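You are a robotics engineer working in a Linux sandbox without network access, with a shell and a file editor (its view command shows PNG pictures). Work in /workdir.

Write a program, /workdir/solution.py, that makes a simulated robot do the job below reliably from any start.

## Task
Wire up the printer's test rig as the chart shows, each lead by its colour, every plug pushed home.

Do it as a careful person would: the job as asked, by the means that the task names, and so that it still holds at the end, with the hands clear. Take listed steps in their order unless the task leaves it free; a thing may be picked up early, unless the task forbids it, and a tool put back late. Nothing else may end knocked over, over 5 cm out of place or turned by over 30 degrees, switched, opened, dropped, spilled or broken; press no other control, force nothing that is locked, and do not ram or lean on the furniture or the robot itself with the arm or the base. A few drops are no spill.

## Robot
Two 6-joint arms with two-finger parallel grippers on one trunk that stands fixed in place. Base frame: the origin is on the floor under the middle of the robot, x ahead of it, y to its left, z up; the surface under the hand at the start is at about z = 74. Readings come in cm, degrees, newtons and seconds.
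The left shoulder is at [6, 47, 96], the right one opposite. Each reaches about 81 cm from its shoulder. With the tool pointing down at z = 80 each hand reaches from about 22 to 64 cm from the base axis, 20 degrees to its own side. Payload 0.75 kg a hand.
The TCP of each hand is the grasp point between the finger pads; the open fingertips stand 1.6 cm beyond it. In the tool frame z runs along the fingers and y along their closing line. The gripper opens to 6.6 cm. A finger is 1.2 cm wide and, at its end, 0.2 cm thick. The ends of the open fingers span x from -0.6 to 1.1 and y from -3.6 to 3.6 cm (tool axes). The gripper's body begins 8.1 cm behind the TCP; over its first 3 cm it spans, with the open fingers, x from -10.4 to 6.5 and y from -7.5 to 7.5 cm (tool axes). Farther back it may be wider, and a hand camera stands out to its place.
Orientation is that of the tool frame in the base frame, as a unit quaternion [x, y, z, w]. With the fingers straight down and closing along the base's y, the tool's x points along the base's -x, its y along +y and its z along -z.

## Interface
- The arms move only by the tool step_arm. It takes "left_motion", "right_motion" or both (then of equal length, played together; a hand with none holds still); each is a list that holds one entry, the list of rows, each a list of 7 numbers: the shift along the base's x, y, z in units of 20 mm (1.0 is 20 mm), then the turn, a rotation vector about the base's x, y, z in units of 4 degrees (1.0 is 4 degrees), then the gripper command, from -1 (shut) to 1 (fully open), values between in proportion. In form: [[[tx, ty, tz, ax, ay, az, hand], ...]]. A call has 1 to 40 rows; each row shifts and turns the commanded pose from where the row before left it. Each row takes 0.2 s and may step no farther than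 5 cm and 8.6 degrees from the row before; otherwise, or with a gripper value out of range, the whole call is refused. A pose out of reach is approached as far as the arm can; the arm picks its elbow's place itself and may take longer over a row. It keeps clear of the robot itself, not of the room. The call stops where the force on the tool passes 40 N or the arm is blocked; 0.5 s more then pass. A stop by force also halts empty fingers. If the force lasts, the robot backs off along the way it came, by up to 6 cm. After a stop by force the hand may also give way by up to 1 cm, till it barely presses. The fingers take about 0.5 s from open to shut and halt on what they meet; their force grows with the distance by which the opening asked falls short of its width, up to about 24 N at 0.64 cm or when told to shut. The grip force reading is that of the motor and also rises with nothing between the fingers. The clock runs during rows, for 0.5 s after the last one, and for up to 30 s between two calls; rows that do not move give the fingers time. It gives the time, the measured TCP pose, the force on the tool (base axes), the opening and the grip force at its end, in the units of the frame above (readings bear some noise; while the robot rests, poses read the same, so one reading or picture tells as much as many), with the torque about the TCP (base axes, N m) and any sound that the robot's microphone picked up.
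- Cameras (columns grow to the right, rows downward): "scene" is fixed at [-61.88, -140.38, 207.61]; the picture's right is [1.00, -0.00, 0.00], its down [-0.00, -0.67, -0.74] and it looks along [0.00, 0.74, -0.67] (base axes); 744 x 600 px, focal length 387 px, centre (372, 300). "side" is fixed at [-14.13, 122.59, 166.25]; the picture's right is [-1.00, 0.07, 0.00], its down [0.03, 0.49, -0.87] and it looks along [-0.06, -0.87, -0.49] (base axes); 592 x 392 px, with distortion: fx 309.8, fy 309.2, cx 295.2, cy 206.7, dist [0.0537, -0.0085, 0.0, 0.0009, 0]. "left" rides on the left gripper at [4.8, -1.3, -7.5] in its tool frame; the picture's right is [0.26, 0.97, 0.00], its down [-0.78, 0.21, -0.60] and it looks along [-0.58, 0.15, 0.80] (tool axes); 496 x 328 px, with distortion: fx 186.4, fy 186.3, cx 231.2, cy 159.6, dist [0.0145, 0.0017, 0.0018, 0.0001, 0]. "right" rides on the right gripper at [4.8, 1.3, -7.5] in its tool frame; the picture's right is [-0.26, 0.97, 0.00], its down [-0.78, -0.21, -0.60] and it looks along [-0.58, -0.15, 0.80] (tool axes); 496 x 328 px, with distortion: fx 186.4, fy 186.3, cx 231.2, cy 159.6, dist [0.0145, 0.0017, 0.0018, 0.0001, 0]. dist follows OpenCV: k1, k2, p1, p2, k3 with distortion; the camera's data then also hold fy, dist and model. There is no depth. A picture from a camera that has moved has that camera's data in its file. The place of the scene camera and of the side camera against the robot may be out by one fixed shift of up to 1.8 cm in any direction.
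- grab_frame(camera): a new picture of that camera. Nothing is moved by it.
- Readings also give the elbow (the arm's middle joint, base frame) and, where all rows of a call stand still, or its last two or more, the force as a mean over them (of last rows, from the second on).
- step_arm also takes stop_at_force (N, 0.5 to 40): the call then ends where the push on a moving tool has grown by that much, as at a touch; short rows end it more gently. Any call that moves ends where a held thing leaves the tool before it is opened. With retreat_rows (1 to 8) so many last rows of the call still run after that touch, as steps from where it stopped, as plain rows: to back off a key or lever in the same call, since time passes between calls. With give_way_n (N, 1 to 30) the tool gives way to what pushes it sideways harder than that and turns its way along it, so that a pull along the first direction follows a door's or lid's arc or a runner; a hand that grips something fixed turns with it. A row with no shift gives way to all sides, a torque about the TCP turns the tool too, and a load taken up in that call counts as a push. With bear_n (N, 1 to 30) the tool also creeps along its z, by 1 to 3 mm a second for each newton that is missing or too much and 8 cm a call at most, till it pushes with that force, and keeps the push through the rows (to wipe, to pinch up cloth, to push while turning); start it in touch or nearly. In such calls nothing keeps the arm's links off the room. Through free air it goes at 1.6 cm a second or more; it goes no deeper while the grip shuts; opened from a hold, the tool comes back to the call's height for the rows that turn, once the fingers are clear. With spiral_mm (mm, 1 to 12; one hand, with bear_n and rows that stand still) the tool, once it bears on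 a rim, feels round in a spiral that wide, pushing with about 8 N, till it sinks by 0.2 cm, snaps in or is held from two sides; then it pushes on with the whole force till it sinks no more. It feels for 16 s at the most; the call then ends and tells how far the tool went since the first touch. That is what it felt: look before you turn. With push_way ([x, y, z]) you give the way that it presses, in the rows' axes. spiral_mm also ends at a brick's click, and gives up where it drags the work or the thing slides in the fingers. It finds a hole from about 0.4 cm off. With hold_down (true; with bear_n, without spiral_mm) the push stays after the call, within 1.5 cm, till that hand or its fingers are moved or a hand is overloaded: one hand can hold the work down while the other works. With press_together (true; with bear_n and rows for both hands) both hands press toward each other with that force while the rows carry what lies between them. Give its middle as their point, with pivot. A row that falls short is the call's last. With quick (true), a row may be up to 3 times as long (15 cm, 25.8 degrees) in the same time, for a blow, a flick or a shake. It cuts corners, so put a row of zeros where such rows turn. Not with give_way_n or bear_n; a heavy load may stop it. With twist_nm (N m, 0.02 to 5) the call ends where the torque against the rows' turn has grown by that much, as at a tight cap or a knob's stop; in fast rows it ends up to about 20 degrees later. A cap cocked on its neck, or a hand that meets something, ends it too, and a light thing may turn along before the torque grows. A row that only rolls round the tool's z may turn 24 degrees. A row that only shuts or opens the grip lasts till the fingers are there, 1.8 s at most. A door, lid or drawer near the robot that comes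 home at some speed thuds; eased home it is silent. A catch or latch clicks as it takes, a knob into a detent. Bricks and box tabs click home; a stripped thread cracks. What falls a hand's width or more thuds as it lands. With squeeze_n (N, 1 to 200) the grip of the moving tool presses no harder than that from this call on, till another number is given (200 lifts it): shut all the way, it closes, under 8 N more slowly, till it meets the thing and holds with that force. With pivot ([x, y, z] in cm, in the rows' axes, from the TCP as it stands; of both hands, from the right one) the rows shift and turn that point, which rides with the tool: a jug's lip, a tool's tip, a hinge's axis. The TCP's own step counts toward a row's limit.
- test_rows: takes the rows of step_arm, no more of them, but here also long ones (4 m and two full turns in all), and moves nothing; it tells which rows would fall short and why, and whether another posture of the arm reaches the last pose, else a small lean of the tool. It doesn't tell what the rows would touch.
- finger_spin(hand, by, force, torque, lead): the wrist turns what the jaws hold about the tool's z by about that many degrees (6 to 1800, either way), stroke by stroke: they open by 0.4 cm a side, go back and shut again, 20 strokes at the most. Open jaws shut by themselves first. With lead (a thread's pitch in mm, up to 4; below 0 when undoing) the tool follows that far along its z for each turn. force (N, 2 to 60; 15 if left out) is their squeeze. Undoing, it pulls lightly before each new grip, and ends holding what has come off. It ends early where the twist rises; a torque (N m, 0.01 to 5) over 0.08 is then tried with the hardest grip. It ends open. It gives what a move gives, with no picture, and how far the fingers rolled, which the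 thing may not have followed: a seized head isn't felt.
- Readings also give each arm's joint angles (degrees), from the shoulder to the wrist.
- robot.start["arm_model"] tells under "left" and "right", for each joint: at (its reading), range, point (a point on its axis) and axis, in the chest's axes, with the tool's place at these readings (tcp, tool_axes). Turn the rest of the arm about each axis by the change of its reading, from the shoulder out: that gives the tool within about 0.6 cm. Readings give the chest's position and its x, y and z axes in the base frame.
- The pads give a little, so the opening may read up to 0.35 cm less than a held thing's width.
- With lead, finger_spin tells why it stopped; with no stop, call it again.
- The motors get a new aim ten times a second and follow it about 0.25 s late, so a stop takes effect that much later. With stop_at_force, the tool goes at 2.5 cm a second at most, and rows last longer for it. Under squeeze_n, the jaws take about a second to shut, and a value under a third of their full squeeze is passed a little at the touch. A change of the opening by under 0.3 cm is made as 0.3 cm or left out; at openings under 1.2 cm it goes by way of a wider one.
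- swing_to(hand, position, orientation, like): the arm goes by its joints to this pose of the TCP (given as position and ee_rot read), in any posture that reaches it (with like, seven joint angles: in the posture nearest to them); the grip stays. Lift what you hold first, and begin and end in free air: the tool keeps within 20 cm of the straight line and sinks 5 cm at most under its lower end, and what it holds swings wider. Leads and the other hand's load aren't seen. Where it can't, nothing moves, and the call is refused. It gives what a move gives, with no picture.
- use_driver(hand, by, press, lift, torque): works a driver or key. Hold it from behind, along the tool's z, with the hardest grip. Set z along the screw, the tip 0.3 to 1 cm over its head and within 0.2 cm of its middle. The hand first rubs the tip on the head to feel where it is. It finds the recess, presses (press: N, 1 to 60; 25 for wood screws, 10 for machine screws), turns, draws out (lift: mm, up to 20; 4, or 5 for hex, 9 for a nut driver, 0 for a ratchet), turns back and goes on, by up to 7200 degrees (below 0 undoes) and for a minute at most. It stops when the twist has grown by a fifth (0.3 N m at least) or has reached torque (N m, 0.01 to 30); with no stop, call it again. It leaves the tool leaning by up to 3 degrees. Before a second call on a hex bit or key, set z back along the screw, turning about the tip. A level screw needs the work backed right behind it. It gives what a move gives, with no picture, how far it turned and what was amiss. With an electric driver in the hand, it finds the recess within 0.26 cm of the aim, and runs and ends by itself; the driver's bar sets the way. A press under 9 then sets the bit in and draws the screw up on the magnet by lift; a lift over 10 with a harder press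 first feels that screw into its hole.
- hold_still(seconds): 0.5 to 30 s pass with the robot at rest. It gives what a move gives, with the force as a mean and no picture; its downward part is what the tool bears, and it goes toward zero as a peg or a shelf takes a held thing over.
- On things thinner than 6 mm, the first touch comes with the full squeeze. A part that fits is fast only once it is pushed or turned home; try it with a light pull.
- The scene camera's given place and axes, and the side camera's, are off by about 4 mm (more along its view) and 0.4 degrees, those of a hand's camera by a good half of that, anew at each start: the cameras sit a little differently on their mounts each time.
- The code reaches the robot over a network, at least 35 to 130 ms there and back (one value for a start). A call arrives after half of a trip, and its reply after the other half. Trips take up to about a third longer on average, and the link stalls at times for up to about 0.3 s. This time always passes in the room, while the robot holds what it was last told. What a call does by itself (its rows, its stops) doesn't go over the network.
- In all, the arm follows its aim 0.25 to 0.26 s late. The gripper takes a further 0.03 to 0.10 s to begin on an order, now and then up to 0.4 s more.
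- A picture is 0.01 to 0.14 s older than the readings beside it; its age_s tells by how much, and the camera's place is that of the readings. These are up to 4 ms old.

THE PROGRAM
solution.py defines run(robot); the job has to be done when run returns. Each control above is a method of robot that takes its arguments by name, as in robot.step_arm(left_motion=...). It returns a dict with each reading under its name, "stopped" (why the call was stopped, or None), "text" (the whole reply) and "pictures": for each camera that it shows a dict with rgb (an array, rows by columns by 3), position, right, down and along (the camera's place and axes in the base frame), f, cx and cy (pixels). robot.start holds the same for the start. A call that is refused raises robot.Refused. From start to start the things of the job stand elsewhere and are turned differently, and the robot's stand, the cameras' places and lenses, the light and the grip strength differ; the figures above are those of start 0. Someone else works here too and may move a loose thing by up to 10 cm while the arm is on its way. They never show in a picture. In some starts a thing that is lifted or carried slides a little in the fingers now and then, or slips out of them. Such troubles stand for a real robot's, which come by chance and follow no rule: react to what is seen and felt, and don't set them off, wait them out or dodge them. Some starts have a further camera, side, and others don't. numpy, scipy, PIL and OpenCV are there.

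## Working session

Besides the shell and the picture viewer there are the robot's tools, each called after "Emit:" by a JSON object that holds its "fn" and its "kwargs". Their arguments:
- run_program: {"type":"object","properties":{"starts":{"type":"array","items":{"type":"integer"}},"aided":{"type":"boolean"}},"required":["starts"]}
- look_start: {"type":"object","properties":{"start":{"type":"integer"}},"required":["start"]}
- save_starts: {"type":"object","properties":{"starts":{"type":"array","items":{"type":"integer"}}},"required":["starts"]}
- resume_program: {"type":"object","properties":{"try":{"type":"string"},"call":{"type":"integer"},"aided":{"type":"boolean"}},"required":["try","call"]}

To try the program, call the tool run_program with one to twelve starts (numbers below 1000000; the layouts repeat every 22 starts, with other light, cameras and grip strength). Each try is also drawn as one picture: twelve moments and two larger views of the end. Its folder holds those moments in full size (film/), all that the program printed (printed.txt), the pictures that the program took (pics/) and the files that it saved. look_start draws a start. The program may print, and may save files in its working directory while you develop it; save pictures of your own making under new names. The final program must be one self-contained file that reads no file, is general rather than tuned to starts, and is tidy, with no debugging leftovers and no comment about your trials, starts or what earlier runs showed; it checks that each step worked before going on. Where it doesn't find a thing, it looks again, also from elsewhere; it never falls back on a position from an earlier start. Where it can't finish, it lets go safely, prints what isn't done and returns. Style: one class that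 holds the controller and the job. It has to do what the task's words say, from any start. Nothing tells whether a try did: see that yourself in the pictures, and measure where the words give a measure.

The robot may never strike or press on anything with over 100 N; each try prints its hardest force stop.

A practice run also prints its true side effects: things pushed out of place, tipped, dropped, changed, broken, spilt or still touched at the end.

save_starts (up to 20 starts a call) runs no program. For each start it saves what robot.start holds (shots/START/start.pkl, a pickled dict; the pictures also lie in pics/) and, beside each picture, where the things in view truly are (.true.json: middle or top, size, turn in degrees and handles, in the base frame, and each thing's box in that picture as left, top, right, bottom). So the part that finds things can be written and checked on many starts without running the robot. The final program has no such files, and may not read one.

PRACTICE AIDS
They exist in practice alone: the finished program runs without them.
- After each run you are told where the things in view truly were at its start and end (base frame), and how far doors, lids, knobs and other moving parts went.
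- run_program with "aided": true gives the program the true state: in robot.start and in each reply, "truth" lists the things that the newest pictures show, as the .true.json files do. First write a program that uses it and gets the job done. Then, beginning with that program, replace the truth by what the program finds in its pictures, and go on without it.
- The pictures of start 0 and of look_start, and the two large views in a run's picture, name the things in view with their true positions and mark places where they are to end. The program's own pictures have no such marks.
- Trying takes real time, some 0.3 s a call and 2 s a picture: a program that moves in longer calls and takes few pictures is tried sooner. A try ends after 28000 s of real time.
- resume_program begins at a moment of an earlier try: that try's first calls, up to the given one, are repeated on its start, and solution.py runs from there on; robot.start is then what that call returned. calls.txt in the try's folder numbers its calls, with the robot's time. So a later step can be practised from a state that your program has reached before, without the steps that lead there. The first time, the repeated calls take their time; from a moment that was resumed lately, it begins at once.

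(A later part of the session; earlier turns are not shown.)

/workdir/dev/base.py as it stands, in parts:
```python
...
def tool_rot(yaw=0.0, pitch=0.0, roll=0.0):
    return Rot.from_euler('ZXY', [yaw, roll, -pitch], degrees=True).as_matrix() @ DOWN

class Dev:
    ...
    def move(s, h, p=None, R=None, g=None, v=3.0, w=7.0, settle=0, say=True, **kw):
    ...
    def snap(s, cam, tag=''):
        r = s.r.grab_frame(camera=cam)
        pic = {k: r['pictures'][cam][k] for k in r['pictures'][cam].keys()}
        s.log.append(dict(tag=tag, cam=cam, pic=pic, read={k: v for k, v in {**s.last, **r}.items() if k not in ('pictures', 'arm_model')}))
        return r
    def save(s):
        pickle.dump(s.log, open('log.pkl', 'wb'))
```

Emit:
{"fn": "run_program", "kwargs": {"starts": [5], "aided": true}}

```text
start 5: the program ran to its end; ended at 31 s after 37 calls; force stops 0; side effects: none; picture: runs/003_start5/film.png
truly, at the start (base frame, cm): black lead middle [35.3, 9.2, 74.3]; black plug middle [44.2, 17.1, 74.6], turned -61.0 degrees; black plug middle [46.7, 12.7, 74.6], turned -61.0 degrees; blue lead middle [36.0, 36.4, 74.3]; blue plug middle [46.9, 31.6, 74.6], turned -125.0 degrees; blue plug middle [44.0, 27.6, 74.6], turned -126.0 degrees; green lead middle [32.8, -7.8, 74.3]; green plug middle [44.4, -5.1, 74.6], turned -89.0 degrees; green plug middle [44.5, -10.1, 74.6], turned -89.0 degrees; red lead middle [35.8, -20.4, 74.3]; red plug middle [47.7, -22.2, 74.6], turned -111.0 degrees; red plug middle [46.0, -26.9, 74.6], turned -111.0 degrees; yellow lead middle [34.4, 0.2, 74.3]; yellow plug middle [45.2, 5.5, 74.6], turned -76.0 degrees; yellow plug middle [46.4, 0.6, 74.6], turned -76.0 degrees
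truly, at the end (base frame, cm): black lead middle [35.3, 9.2, 74.3]; black plug middle [44.2, 17.1, 74.6], turned -61.0 degrees; black plug middle [46.7, 12.7, 74.6], turned -61.0 degrees; blue lead middle [36.0, 36.4, 74.3]; blue plug middle [46.9, 31.6, 74.6], turned -125.0 degrees; blue plug middle [44.0, 27.6, 74.6], turned -126.0 degrees; green lead middle [32.8, -7.8, 74.3]; green plug middle [44.4, -5.1, 74.6], turned -89.0 degrees; green plug middle [44.5, -10.1, 74.6], turned -89.0 degrees; red lead middle [35.8, -20.4, 74.3]; red plug middle [47.7, -22.2, 74.6], turned -111.0 degrees; red plug middle [46.0, -26.9, 74.6], turned -111.0 degrees; yellow lead middle [34.4, 0.2, 74.3]; yellow plug middle [45.2, 5.5, 74.6], turned -76.0 degrees; yellow plug middle [46.4, 0.6, 74.6], turned -76.0 degrees; star nut middle [45.5, -46.5, 74.6], turned -70.0 degrees
0], [0.0, 0.0, 1.0]]
t=3.8 right cmd [ 40. -20.  88.] err [-0.43 -0.09  0.4 ] rot [ 0.7 -0.1  0.8] F [0.0, 1.4, 2.9] gap 6.6 gf 0.0 stop None (1.0s 4 rows)
t=5.2 right cmd [ 40. -20.  88.] err [-0.45 -0.11  0.37] rot [ 0.6 -0.1  0.8] F [1.1, 0.6, 3.0] gap 6.6 gf 0.1 stop None (1.0s 4 rows)
t=7.4 left cmd [40. 25. 88.] err [-0.32 -0.27  0.55] rot [-0.7 -0.4 -0.4] F [1.3, -1.8, 3.8] gap 6.6 gf 0.1 stop None (2.4s 8 rows)
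dict_keys(['stopped', 'text', 'taken', 'truth', 'pictures'])
taken
t=9.4 right cmd [ 47. -28.  79.] err [-0.53 -0.32  0.11] rot [0.4 0.5 0.7] F [-3.7, -2.3, 3.3] gap 6.6 gf 0.0 stop None (1.4s 6 rows)
t=10.7 right cmd [ 47. -22.  79.] err [-0.58 -0.68 -0.11] rot [0.4 0.5 0.5] F [-6.9, -4.9, 2.3] gap 6.6 gf 0.1 stop None (1.1s 3 rows)
t=12.0 right cmd [ 47. -16.  79.] err [-0.67 -0.63 -0.04] rot [0.2 0.5 0.4] F [-5.9, -5.8, 1.3] gap 6.6 gf 0.0 stop None (1.0s 3 rows)
t=13.3 right cmd [ 47. -10.  79.] err [-0.47 -0.84 -0.19] rot [0.1 0.5 0.4] F [-7.5, -7.2, 1.8] gap 6.6 gf 0.0 stop None (1.0s 3 rows)
t=14.6 right cmd [47. -4. 79.] err [-0.66 -0.75 -0.36] rot [-0.1  0.3  0.4] F [-7.2, -10.6, 2.1] gap 6.6 gf 0.1 stop None (1.0s 3 rows)
t=15.9 right cmd [47.  2. 79.] err [-0.41 -0.75 -0.55] rot [-0.2  0.3  0.4] F [-9.0, -14.7, 2.1] gap 6.6 gf 0.1 stop None (1.0s 3 rows)
t=18.9 right cmd [ 40. -25.  88.] err [-0.18 -0.07 -0.25] rot [0.1 0.5 0.4] F [4.6, 4.8, -2.0] gap 6.6 gf 0.0 stop None (2.2s 10 rows)
t=20.6 left cmd [47. 30. 79.] err [-0.7   0.11  0.23] rot [-0.2  0.3 -0.8] F [-5.0, 2.4, 3.8] gap 6.6 gf 0.1 stop None (1.4s 6 rows)
t=22.0 left cmd [47. 24. 79.] err [-0.55  0.56  0.2 ] rot [-0.4  0.2 -0.1] F [-5.8, 4.2, 2.5] gap 6.6 gf 0.1 stop None (0.9s 3 rows)
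t=23.2 left cmd [47. 18. 79.] err [-0.52  0.63  0.  ] rot [-0.2  0.1 -0.1] F [-6.1, 5.6, 3.1] gap 6.6 gf 0.1 stop None (0.8s 3 rows)
t=24.6 left cmd [47. 12. 79.] err [-0.54  0.56 -0.04] rot [-0.1  0.1 -0. ] F [-5.8, 7.0, 2.1] gap 6.6 gf 0.1 stop None (1.1s 3 rows)
t=25.9 left cmd [47.  6. 79.] err [-0.39  0.53 -0.17] rot [0.1 0.1 0. ] F [-6.7, 8.8, 2.4] gap 6.6 gf 0.1 stop None (0.9s 3 rows)
t=27.2 left cmd [47.  0. 79.] err [-0.37  0.34 -0.35] rot [ 0.1  0.1 -0.1] F [-8.0, 12.6, 3.1] gap 6.6 gf 0.0 stop None (0.8s 3 rows)
t=29.1 left cmd [47.  0. 79.] err [-0.33  0.26 -0.34] rot [ 0.1 -0.  -0.2] F [-3.5, 6.3, 2.0] gap 1.68 gf 0.1 stop None (1.2s 4 rows)
t=30.8 left cmd [47.  0. 79.] err [-0.37  0.27 -0.37] rot [ 0.4  0.2 -0.5] F [-3.7, 7.3, 2.3] gap 0.0 gf 25.1 stop None (0.9s 4 rows)
```

```bash
cd /workdir; ls -R runs/003_start5 | head -80; head -40 runs/003_start5/printed.txt; head runs/003_start5/calls.txt
```

```text
runs/003_start5:
calls.txt
film
film.png
log.pkl
pics
printed.txt
solution.py

runs/003_start5/film:
00_0s.png
01_5s.png
02_5s.png
03_11s.png
04_16s.png
05_16s.png
06_16s.png
07_16s.png
08_22s.png
09_27s.png
10_27s.png
11_31s.png

runs/003_start5/pics:
000_left.json
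000_left.png
000_right.json
000_right.png
000_scene.json
000_scene.png
000_side.json
000_side.png
006_right.json
006_right.png
007_left.json
007_left.png
009_right.json
009_right.png
012_right.json
012_right.png
014_right.json
014_right.png
016_right.json
016_right.png
018_right.json
018_right.png
021_right.json
021_right.png
022_scene.json
022_scene.png
023_side.json
023_side.png
026_left.json
026_left.png
029_left.json
029_left.png
031_left.json
031_left.png
033_left.json
033_left.png
035_left.json
035_left.png
038_left.json
038_left.png
040_left.json
040_left.png
042_left.json
042_left.png
/workdir/runs/003_start5
t=2.4 right cmd [ 40. -20.  88.] err [-0.41 -0.04  0.53] rot [ 0.8 -0.   0.7] F [2.0, 1.1, 3.3] gap 6.6 gf 0.0 stop None (2.0s 9 rows)
dict_keys(['stopped', 'text', 't', 'left_position', 'left_ee_rot', 'left_wrist_force', 'left_moment', 'left_finger_gap', 'left_grip_force', 'left_joint angles', 'left_elbow', 'right_position', 'right_ee_rot', 'right_wrist_force', 'right_moment', 'right_finger_gap', 'right_grip_force', 'right_joint angles', 'right_elbow', "right joints allow a turn about the tool's z of", 'chest position', 'chest axes', 'truth', 'pictures']) []
t: 2.4
left_position: [31.84, 15.55, 106.5]
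left_ee_rot: [0.001, 1.0, 0.009, -0.006]
left_wrist_force: [-1.0, 0.5, -0.7]
left_moment: [0.0, -0.05, -0.01]
left_finger_gap: 6.6
left_grip_force: 0.0
left_joint angles: [50.6, 10.3, 0.0, 75.9, 0.0, 95.1, 50.5]
left_elbow: [13.1, 38.29, 124.5]
right_position: [39.59, -20.04, 88.53]
right_ee_rot: [-0.004, 0.966, 0.008, 0.259]
right_wrist_force: [2.0, 1.1, 3.3]
right_moment: [-0.05, 0.1, -0.04]
right_finger_gap: 6.6
right_grip_force: 0.0
right_joint angles: [48.5, 11.6, 0.0, 116.1, -37.4, 36.7, 75.4]
right_elbow: [13.92, -38.12, 124.2]
right joints allow a turn about the tool's z of: [100.0, -250.0]
chest position: [-0.01, 0.0, 96.0]
chest axes: [[1.0, 0.0, 0.0], [0.0, 1.0, 0.0], [0.0, 0.0, 1.0]]
t=3.8 right cmd [ 40. -20.  88.] err [-0.43 -0.09  0.4 ] rot [ 0.7 -0.1  0.8] F [0.0, 1.4, 2.9] gap 6.6 gf 0.0 stop None (1.0s 4 rows)
t=5.2 right cmd [ 40. -20.  88.] err [-0.45 -0.11  0.37] rot [ 0.6 -0.1  0.8] F [1.1, 0.6, 3.0] gap 6.6 gf 0.1 stop None (1.0s 4 rows)
t=7.4 left cmd [40. 25. 88.] err [-0.32 -0.27  0.55] rot [-0.7 -0.4 -0.4] F [1.3, -1.8, 3.8] gap 6.6 gf 0.1 stop None (2.4s 8 rows)
dict_keys(['stopped', 'text', 'taken', 'truth', 'pictures'])
taken
t=9.4 right cmd [ 47. -28.  79.] err [-0.53 -0.32  0.11] rot [0.4 0.5 0.7] F [-3.7, -2.3, 3.3] gap 6.6 gf 0.0 stop None (1.4s 6 rows)
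t=10.7 right cmd [ 47. -22.  79.] err [-0.58 -0.68 -0.11] rot [0.4 0.5 0.5] F [-6.9, -4.9, 2.3] gap 6.6 gf 0.1 stop None (1.1s 3 rows)
t=12.0 right cmd [ 47. -16.  79.] err [-0.67 -0.63 -0.04] rot [0.2 0.5 0.4] F [-5.9, -5.8, 1.3] gap 6.6 gf 0.0 stop None (1.0s 3 rows)
t=13.3 right cmd [ 47. -10.  79.] err [-0.47 -0.84 -0.19] rot [0.1 0.5 0.4] F [-7.5, -7.2, 1.8] gap 6.6 gf 0.0 stop None (1.0s 3 rows)
t=14.6 right cmd [47. -4. 79.] err [-0.66 -0.75 -0.36] rot [-0.1  0.3  0.4] F [-7.2, -10.6, 2.1] gap 6.6 gf 0.1 stop None (1.0s 3 rows)
t=15.9 right cmd [47.  2. 79.] err [-0.41 -0.75 -0.55] rot [-0.2  0.3  0.4] F [-9.0, -14.7, 2.1] gap 6.6 gf 0.1 stop None (1.0s 3 rows)
t=18.9 right cmd [ 40. -25.  88.] err [-0.18 -0.07 -0.25] rot [0.1 0.5 0.4] F [4.6, 4.8, -2.0] gap 6.6 gf 0.0 stop None (2.2s 10 rows)
t=20.6 left cmd [47. 30. 79.] err [-0.7   0.11  0.23] rot [-0.2  0.3 -0.8] F [-5.0, 2.4, 3.8] gap 6.6 gf 0.1 stop None (1.4s 6 rows)
t=22.0 left cmd [47. 24. 79.] err [-0.55  0.56  0.2 ] rot [-0.4  0.2 -0.1] F [-5.8, 4.2, 2.5] gap 6.6 gf 0.1 stop None (0.9s 3 rows)
t=23.2 left cmd [47. 18. 79.] err [-0.52  0.63  0.  ] rot [-0.2  0.1 -0.1] F [-6.1, 5.6, 3.1] gap 6.6 gf 0.1 stop None (0.8s 3 rows)
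t=24.6 left cmd [47. 12. 79.] err [-0.54  0.56 -0.04] rot [-0.1  0.1 -0. ] F [-5.8, 7.0, 2.1] gap 6.6 gf 0.1 stop None (1.1s 3 rows)
t=25.9 left cmd [47.  6. 79.] err [-0.39  0.53 -0.17] rot [0.1 0.1 0. ] F [-6.7, 8.8, 2.4] gap 6.6 gf 0.1 stop None (0.9s 3 rows)
1 2.4 s step_arm
2 3.8 s step_arm
3 5.2 s step_arm
4 7.4 s step_arm
5 7.5 s grab_frame
6 7.6 s grab_frame
7 9.4 s step_arm
8 9.5 s grab_frame
9 10.7 s step_arm
10 10.8 s grab_frame
```

View /workdir/runs/003_start5/film.png

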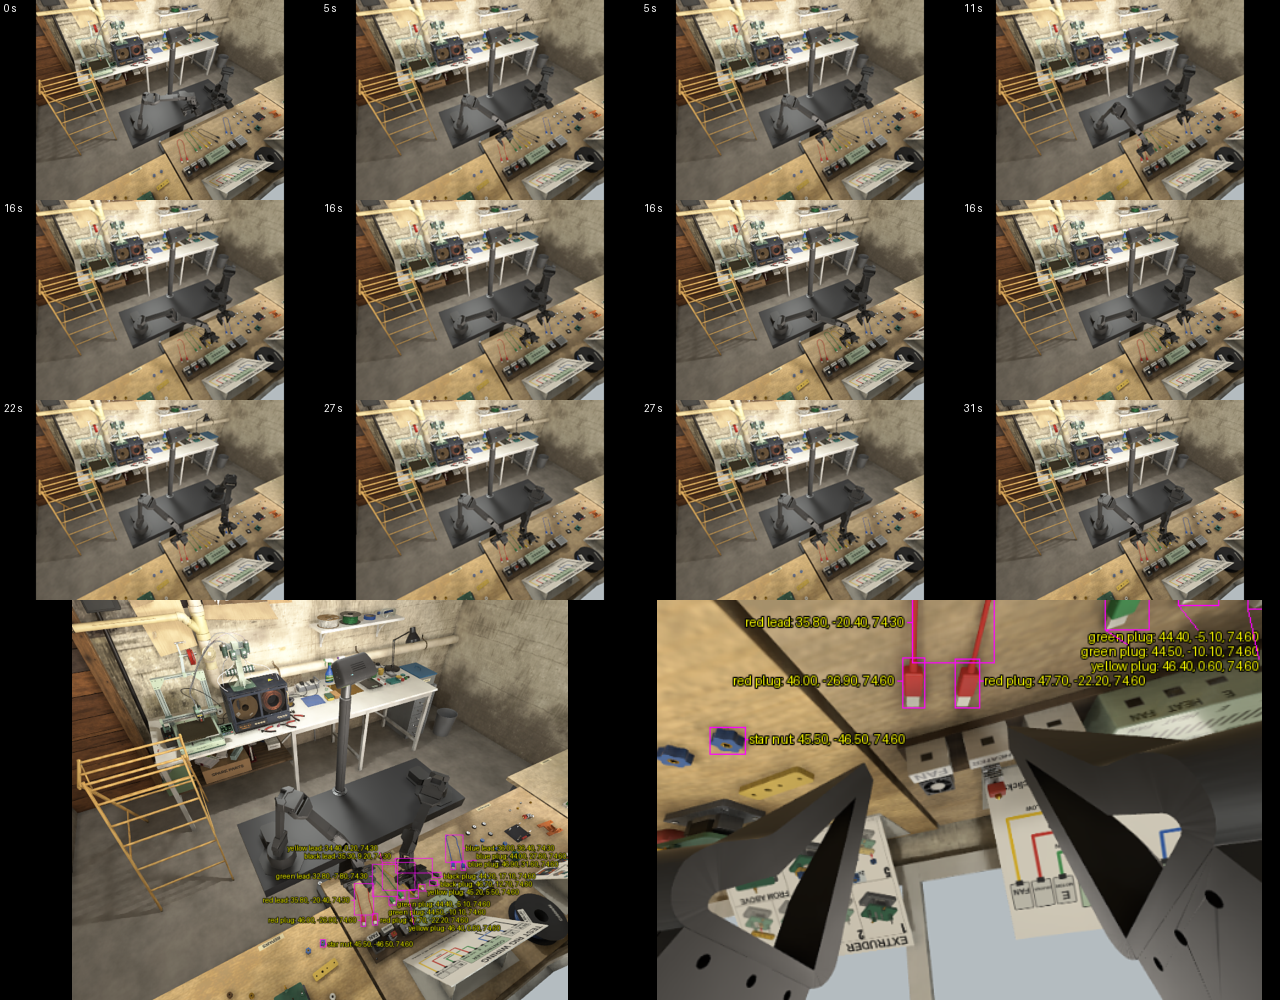

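```bash
cd /workdir; cat > dev/mont.py <<'EOF'
import sys, glob, cv2, numpy as np
def mont(ims, cols, out, labels=None):
    h=max(i.shape[0] for i in ims); w=max(i.shape[1] for i in ims)
    rows=(len(ims)+cols-1)//cols
    M=np.zeros((rows*h,cols*w,3),np.uint8)
    for k,i in enumerate(ims):
        if i.ndim==2: i=np.dstack([i]*3)
        i=np.ascontiguousarray(i)
        if labels is not None: cv2.putText(i,str(labels[k]),(4,16),0,0.5,(0,0,0),3); cv2.putText(i,str(labels[k]),(4,16),0,0.5,(255,255,0),1)
        M[k//cols*h:k//cols*h+i.shape[0],k%cols*w:k%cols*w+i.shape[1]]=i
    cv2.imwrite(out,M[:,:,::-1])
if __name__=='__main__':
    out,cols,scale=sys.argv[1],int(sys.argv[2]),float(sys.argv[3])
    fs=sys.argv[4:]
    crop=None
    if ',' in fs[0]: crop=list(map(int,fs[0].split(','))); fs=fs[1:]
    ims=[]
    for f in fs:
        i=cv2.imread(f)[:,:,::-1]
        if 'left' in f or 'right' in f: i=i[::-1,::-1]
        if crop: i=i[crop[1]:crop[3],crop[0]:crop[2]]
        ims.append(cv2.resize(i,None,fx=scale,fy=scale,interpolation=cv2.INTER_CUBIC))
    mont(ims,cols,out,[f.split('/')[-1] for f in fs])
EOF
P=runs/003_start5/pics; python3 dev/mont.py v/a.png 2 1.8 $P/009*png $P/014*png $P/018*png $P/026*png $P/031*png $P/035*png $P/040*png $P/042*png
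```

```text
(no output)
```

View /workdir/v/a.png

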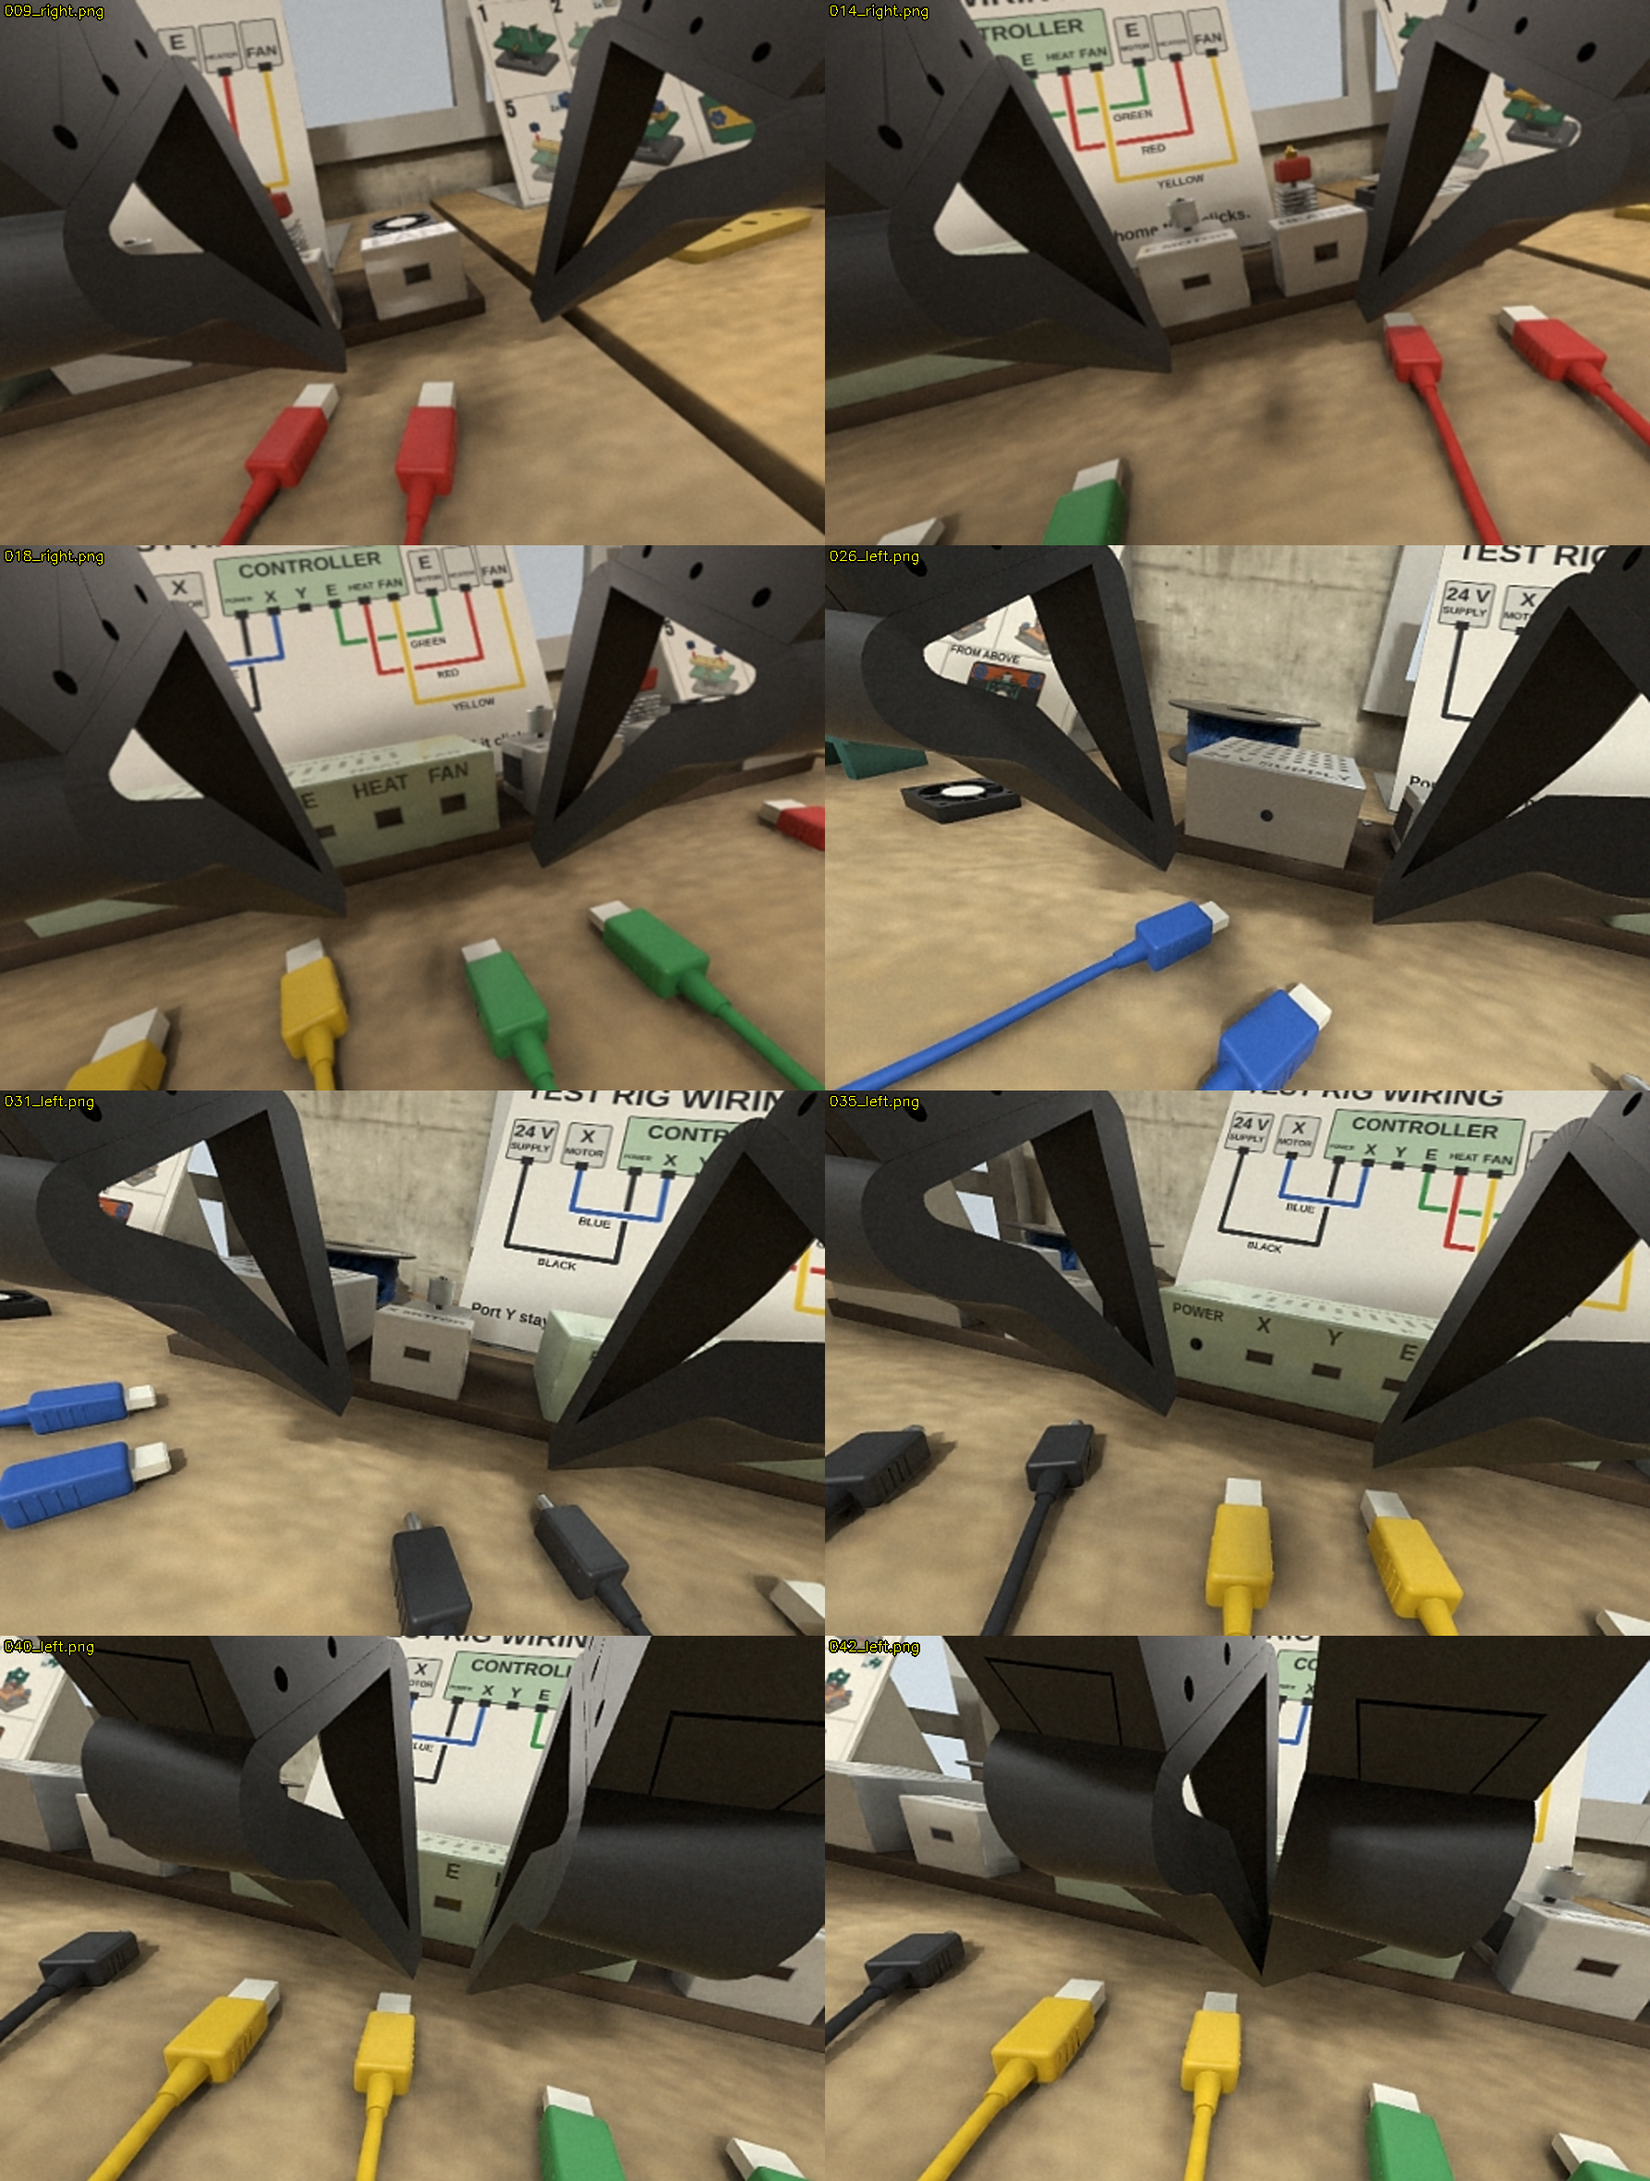

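```bash
cd /workdir; cat > dev/e2.py <<'EOF'
def run(robot):
    d = Dev(robot)
    d.move('left', [32, 38, 98], tool_rot(0, 0), say=False)
    t=time.time()
    for h, sg in (('right', -1), ('left', 1)):
        for (x, y, z, yaw, pitch) in [(38,24,94,0,10),(38,8,94,0,10),(42,22,90,0,35),(42,10,90,0,35),(42,-2,90,0,35),(48,0,84,0,45),(48,12,84,0,45),(48,24,84,0,45),
                                      (48,30,83,-25,25),(49,26,80,0,5),(49,18,80,0,5),(49,9,80,0,5),(49,2,80,0,5),(48,4,81,25,20),(48,14,81,-25,20),(50,20,78.5,0,25),(50,28,78.5,0,25),(50,6,78.5,0,25)]:
            d.move(h, [x, sg*y, z], tool_rot(sg*yaw, pitch), settle=1, say=False); d.snap(h)
        for g in (0.3,-0.2,-0.52,-1,1):
            d.move(h, [40, sg*20, 86], tool_rot(0, -20), g=g, settle=3, say=False); d.snap(h,'fingers')
        d.move(h, [32, sg*38, 98], tool_rot(0, 0), say=False)
    print(time.time()-t)
    d.save()
EOF
cat dev/base.py dev/e2.py > solution.py
```

```text
(no output)
```

Emit:
{"fn": "run_program", "kwargs": {"starts": [16,13,1], "aided": true}}

```text
start 16: the program ran to its end; ended at 98 s after 95 calls; force stops 0; side effects: none; picture: runs/004_start16/film.png
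truly, at the start (base frame, cm): black lead middle [29.5, 4.9, 74.4]; black plug middle [41.4, 6.4, 74.6], turned -93.0 degrees; black plug middle [40.8, 1.6, 74.6], turned -96.0 degrees; blue lead middle [39.4, 24.6, 74.3]; blue plug middle [50.8, 27.8, 74.6], turned -86.0 degrees; blue plug middle [51.1, 22.8, 74.6], turned -87.0 degrees; green lead middle [31.3, -13.2, 74.3]; green plug middle [40.3, -5.4, 74.6], turned -61.0 degrees; green plug middle [42.7, -9.8, 74.6], turned -61.0 degrees; red lead middle [29.4, -21.6, 74.3]; red plug middle [40.1, -16.1, 74.6], turned -75.0 degrees; red plug middle [41.4, -20.9, 74.6], turned -75.0 degrees; yellow lead middle [36.4, 1.9, 74.3]; yellow plug middle [48.5, 1.2, 74.6], turned -105.0 degrees; yellow plug middle [47.0, -3.6, 74.6], turned -103.0 degrees; star nut middle [45.5, -46.5, 74.6], turned -70.0 degrees
truly, at the end (base frame, cm): black lead middle [29.5, 4.9, 74.4]; black plug middle [41.4, 6.4, 74.6], turned -93.0 degrees; black plug middle [40.8, 1.6, 74.6], turned -96.0 degrees; blue lead middle [39.4, 24.6, 74.3]; blue plug middle [50.8, 27.8, 74.6], turned -86.0 degrees; blue plug middle [51.1, 22.8, 74.6], turned -87.0 degrees; green lead middle [31.3, -13.2, 74.3]; green plug middle [40.3, -5.4, 74.6], turned -61.0 degrees; green plug middle [42.7, -9.8, 74.6], turned -61.0 degrees; red lead middle [29.4, -21.6, 74.3]; red plug middle [40.1, -16.1, 74.6], turned -75.0 degrees; red plug middle [41.4, -20.9, 74.6], turned -75.0 degrees; yellow lead middle [36.4, 1.9, 74.3]; yellow plug middle [48.6, 1.4, 74.6], turned -105.0 degrees; yellow plug middle [47.0, -3.6, 74.6], turned -103.0 degrees; carriage wheel middle [33.0, 50.0, 74.5], turned -90.0 degrees
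106.015629529953

start 13: the program ran to its end; ended at 94 s after 95 calls; force stops 0; side effects: none; picture: runs/004_start13/film.png
truly, at the start (base frame, cm): black lead middle [27.1, 7.8, 74.4]; black plug middle [38.0, 13.4, 74.6], turned -74.0 degrees; black plug middle [38.7, 8.3, 74.6], turned -72.0 degrees; blue lead middle [36.5, 32.6, 74.3]; blue plug middle [48.4, 33.1, 74.6], turned -100.0 degrees; blue plug middle [47.6, 28.1, 74.6], turned -100.0 degrees; green lead middle [32.3, 0.0, 74.5]; green plug middle [43.2, -5.3, 74.6], turned -129.0 degrees; green plug middle [39.8, -9.1, 74.6], turned -126.0 degrees; red lead middle [34.7, -22.6, 74.3]; red plug middle [46.5, -25.0, 74.6], turned -114.0 degrees; red plug middle [44.5, -29.6, 74.6], turned -114.0 degrees; yellow lead middle [35.9, 0.2, 74.4]; yellow plug middle [46.2, 6.4, 74.6], turned -72.0 degrees; yellow plug middle [47.9, 1.8, 74.6], turned -70.0 degrees; star nut middle [45.5, -46.5, 74.6], turned -70.0 degrees
truly, at the end (base frame, cm): black lead middle [27.1, 7.8, 74.4]; black plug middle [38.0, 13.4, 74.6], turned -74.0 degrees; black plug middle [38.7, 8.3, 74.6], turned -72.0 degrees; blue lead middle [36.5, 32.6, 74.3]; blue plug middle [48.4, 33.1, 74.6], turned -100.0 degrees; blue plug middle [47.6, 28.1, 74.6], turned -100.0 degrees; green lead middle [32.3, 0.0, 74.5]; green plug middle [43.2, -5.3, 74.6], turned -129.0 degrees; green plug middle [39.8, -9.1, 74.6], turned -126.0 degrees; red lead middle [34.7, -22.6, 74.3]; red plug middle [46.5, -25.0, 74.6], turned -114.0 degrees; red plug middle [44.5, -29.6, 74.6], turned -114.0 degrees; yellow lead middle [35.9, 0.2, 74.4]; yellow plug middle [46.2, 6.4, 74.6], turned -72.0 degrees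; yellow plug middle [47.9, 1.8, 74.6], turned -70.0 degrees; carriage wheel middle [33.0, 50.0, 74.5], turned -90.0 degrees
105.27421760559082

start 1: the program ran to its end; ended at 92 s after 95 calls; force stops 7, the hardest at 61 N; side effects: none; picture: runs/004_start1/film.png
truly, at the start (base frame, cm): black lead middle [31.2, 3.1, 74.3]; black plug middle [41.3, 9.4, 74.6], turned -70.0 degrees; black plug middle [43.0, 4.7, 74.6], turned -73.0 degrees; blue lead middle [26.2, 13.3, 74.3]; blue plug middle [35.0, 21.4, 74.6], turned -60.0 degrees; blue plug middle [37.5, 17.0, 74.6], turned -60.0 degrees; green lead middle [28.8, -12.7, 74.3]; green plug middle [39.8, -17.1, 74.6], turned -123.0 degrees; green plug middle [37.1, -21.2, 74.6], turned -123.0 degrees; red lead middle [30.3, -38.2, 74.3]; red plug middle [41.4, -33.4, 74.6], turned -79.0 degrees; red plug middle [42.3, -38.4, 74.6], turned -79.0 degrees; yellow lead middle [30.1, -4.5, 74.4]; yellow plug middle [42.3, -3.2, 74.6], turned -95.0 degrees; yellow plug middle [41.5, -8.1, 74.6], turned -95.0 degrees; wiring chart middle [68.1, -14.4, 87.3], turned -89.0 degrees
truly, at the end (base frame, cm): black lead middle [31.2, 3.1, 74.3]; black plug middle [41.3, 9.4, 74.6], turned -70.0 degrees; black plug middle [43.0, 4.7, 74.6], turned -73.0 degrees; blue lead middle [26.2, 13.3, 74.3]; blue plug middle [35.0, 21.4, 74.6], turned -60.0 degrees; blue plug middle [37.5, 17.0, 74.6], turned -60.0 degrees; green lead middle [28.8, -12.7, 74.3]; green plug middle [39.8, -17.1, 74.6], turned -123.0 degrees; green plug middle [37.1, -21.2, 74.6], turned -123.0 degrees; red lead middle [30.3, -38.2, 74.3]; red plug middle [41.4, -33.4, 74.6], turned -79.0 degrees; red plug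 middle [42.3, -38.4, 74.6], turned -79.0 degrees; yellow lead middle [30.1, -4.5, 74.4]; yellow plug middle [42.3, -3.2, 74.6], turned -95.0 degrees; yellow plug middle [41.5, -8.1, 74.6], turned -95.0 degrees; carriage wheel middle [27.5, 53.0, 74.5], turned -90.0 degrees
101.99160933494568
```

```bash
cd /workdir; ls runs
```

```text
003_start5
004_start1
004_start13
004_start16
```

```bash
cd /workdir; cat > dev/showlog.py <<'EOF'
import sys,pickle,cv2,numpy as np
from mont import mont
log=pickle.load(open(sys.argv[1]+'/log.pkl','rb'))
cols,scale=int(sys.argv[2]),float(sys.argv[3])
idx=eval(sys.argv[4]); crop=list(map(int,sys.argv[5].split(','))) if len(sys.argv)>5 else None
ims=[]
for i in idx:
    im=log[i]['pic']['rgb']
    if log[i]['cam'] in('left','right'): im=im[::-1,::-1]
    if crop: im=im[crop[1]:crop[3],crop[0]:crop[2]]
    ims.append(cv2.resize(im,None,fx=scale,fy=scale,interpolation=cv2.INTER_CUBIC))
mont(ims,cols,'/workdir/v/a.png',[f"{i} {log[i]['tag']}" for i in idx])
EOF
python3 dev/showlog.py runs/004_start16 4 1 "[0,1,2,3,4,5,7,8,9,10,12,20,23,24,25,26,28,30,31,32]"
```

```text
(no output)
```

View /workdir/v/a.png

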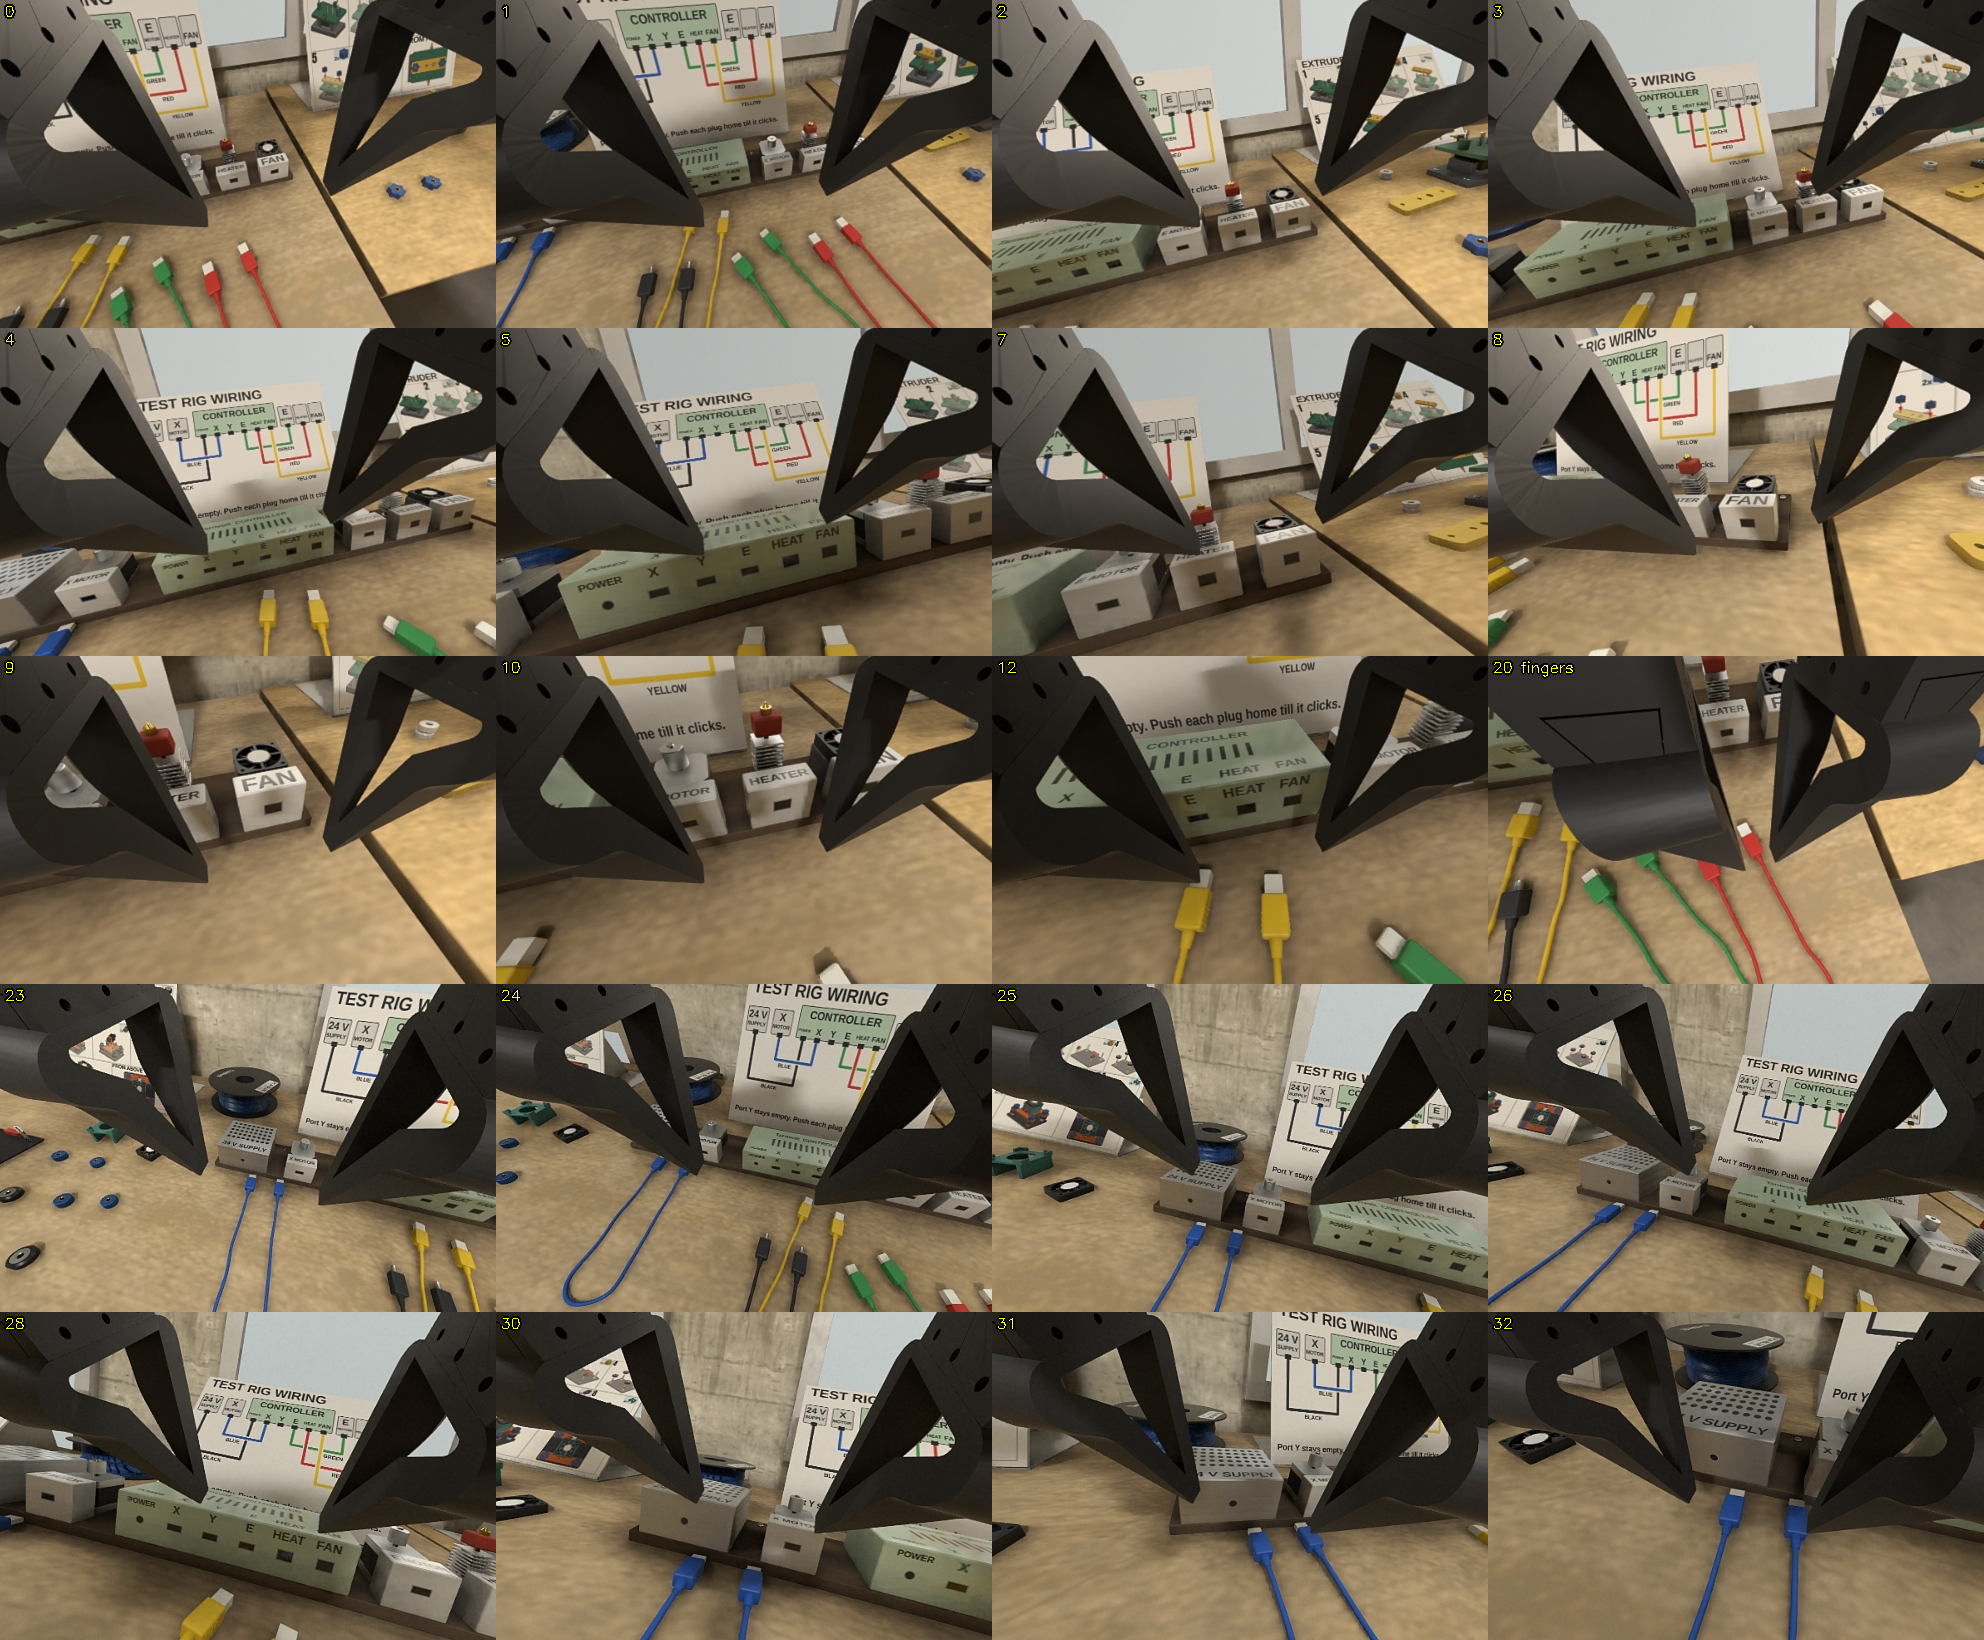

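```bash
cd /workdir; cat > dev/geo.py <<'EOF'
import numpy as np, cv2, pickle
from scipy.spatial.transform import Rotation as Rot
def load(run): return pickle.load(open(f'/workdir/runs/{run}/log.pkl','rb'))
def campose(pic):
    R=np.array([pic['right'],pic['down'],pic['along']],float).T
    u,_,vt=np.linalg.svd(R); T=np.eye(4); T[:3,:3]=u@vt; T[:3,3]=pic['position']; return T
def toolpose(read,h):
    T=np.eye(4); T[:3,:3]=Rot.from_quat(read[h+'_ee_rot']).as_matrix(); T[:3,3]=read[h+'_position']; return T
def Kd(pic):
    return np.array([[pic['f'],0,pic['cx']],[0,pic.get('fy',pic['f']),pic['cy']],[0,0,1.]]), np.array(pic.get('dist',np.zeros(5)),float)
def proj(pic,T,P):
    Q=(np.asarray(P,float)-T[:3,3])@T[:3,:3]
    x,y=Q[...,0]/Q[...,2],Q[...,1]/Q[...,2]
    k1,k2,p1,p2,k3=pic.get('dist',np.zeros(5)); r=x*x+y*y; g=1+r*(k1+r*(k2+r*k3))
    return np.stack([pic['f']*(x*g+2*p1*x*y+p2*(r+2*x*x))+pic['cx'],pic.get('fy',pic['f'])*(y*g+p1*(r+2*y*y)+2*p2*x*y)+pic['cy']],-1)
def rays(pic,T,uv):
    K,d=Kd(pic); n=cv2.undistortPoints(np.asarray(uv,float).reshape(-1,1,2),K,d)[:,0]
    return np.c_[n,np.ones(len(n))]@T[:3,:3].T
def onplane(pic,T,uv,ax,val):
    d=rays(pic,T,uv); return T[:3,3]+d*((val-T[ax,3])/d[:,ax])[:,None]
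def unflip(uv): return np.array([495,327])-np.asarray(uv,float)
EOF
cat > dev/rough.py <<'EOF'
from geo import *
from scipy.optimize import least_squares
from mont import mont
np.set_printoptions(precision=2,suppress=True,linewidth=150)
L=load('004_start16')
names='sup xm pow x y e heat fan em ht fn'.split()
obs={4:dict(xm=(88,269),pow=(180,249),x=(209,242),y=(238,236),e=(265,230),heat=(291,223),fan=(316,217),em=(368,210),ht=(416,196),fn=(462,186)),
5:dict(pow=(112,277),x=(162,265),y=(210,253),e=(254,242),heat=(295,232),fan=(333,223),em=(411,209),ht=(482,187)),
7:dict(em=(115,276),ht=(215,251),fn=(302,230)),
25:dict(sup=(198,216),xm=(270,234),pow=(344,253),x=(371,259),y=(398,266),e=(429,274),heat=(463,282)),
28:dict(xm=(47,185),pow=(139,207),x=(173,216),y=(208,225),e=(245,235),heat=(285,244),fan=(326,254),em=(420,278)),
30:dict(sup=(188,209),xm=(296,234),pow=(413,263),x=(460,274))}
def TT(x,i):
    e=x[33:39] if i<23 else x[39:45]
    T=campose(L[i]['pic']).copy(); T[:3,:3]=Rot.from_rotvec(e[:3],degrees=True).as_matrix()@T[:3,:3]; T[:3,3]+=e[3:]; return T
def f(x):
    P=x[:33].reshape(-1,3); r=[]
    for i,o in obs.items():
        r+=list((proj(L[i]['pic'],TT(x,i),P[[names.index(n) for n in o]])-unflip(list(o.values()))).ravel())
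    return np.r_[r,x[33:36]/3,x[36:39]/.5,x[39:42]/3,x[42:45]/.5]
x0=np.r_[np.c_[np.full(11,55),np.linspace(28,-28,11),np.full(11,77)].ravel(),np.zeros(12)]
s=least_squares(f,x0); print(s.x[:33].reshape(-1,3),s.x[33:],np.std(s.fun))
X=s.x[:33:3].mean(); ims=[]
for i,y0 in ((30,36),(28,16),(5,16),(7,-8)):
    yy,zz=np.meshgrid(y0-np.arange(1400)/50,83-np.arange(500)/50)
    uv=proj(L[i]['pic'],TT(s.x,i),np.dstack([yy*0+X,yy,zz])).astype(np.float32)
    im=cv2.remap(L[i]['pic']['rgb'],uv[...,0],uv[...,1],cv2.INTER_CUBIC)
    im=np.clip(im*1.4,0,255).astype(np.uint8)
    for k in range(28):
        cv2.putText(im,str(y0-k),(k*50,495),0,.45,(0,255,255),1)
        for j in range(10): cv2.circle(im,(k*50,j*50),1,(0,255,255),-1)
    for j in range(10): cv2.putText(im,str(83-j),(0,j*50),0,.45,(0,255,255),1)
    ims.append(im)
mont(ims,1,'/workdir/v/a.png')
for i in (4,25): print(np.linalg.inv(toolpose(L[i]['read'],L[i]['cam']))@campose(L[i]['pic']))
EOF
python3 dev/rough.py
```

```text
[[ 54.92  31.48  78.14]
 [ 53.76  21.19  78.56]
 [ 53.7   11.81  78.42]
 [ 53.8    8.43  78.33]
 [ 54.6    5.13  77.75]
 [ 54.72   1.5   77.61]
 [ 54.72  -2.15  77.65]
 [ 54.54  -5.66  77.77]
 [ 53.48 -12.31  78.07]
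 [ 53.96 -19.5   77.92]
 [ 53.98 -26.8   77.79]] [ 0.54  1.55  2.79  0.92 -0.55  0.67 -0.19 -5.22 -2.59 -0.92  0.55 -0.67] 1.2769001248333707
[[-0.26 -0.78 -0.58  4.7 ]
 [ 0.97 -0.21 -0.15  1.32]
 [-0.   -0.6   0.8  -7.49]
 [ 0.    0.    0.    1.  ]]
[[ 0.25 -0.78 -0.58  4.66]
 [ 0.97  0.2   0.15 -1.3 ]
 [-0.   -0.6   0.8  -7.51]
 [ 0.    0.    0.    1.  ]]
```

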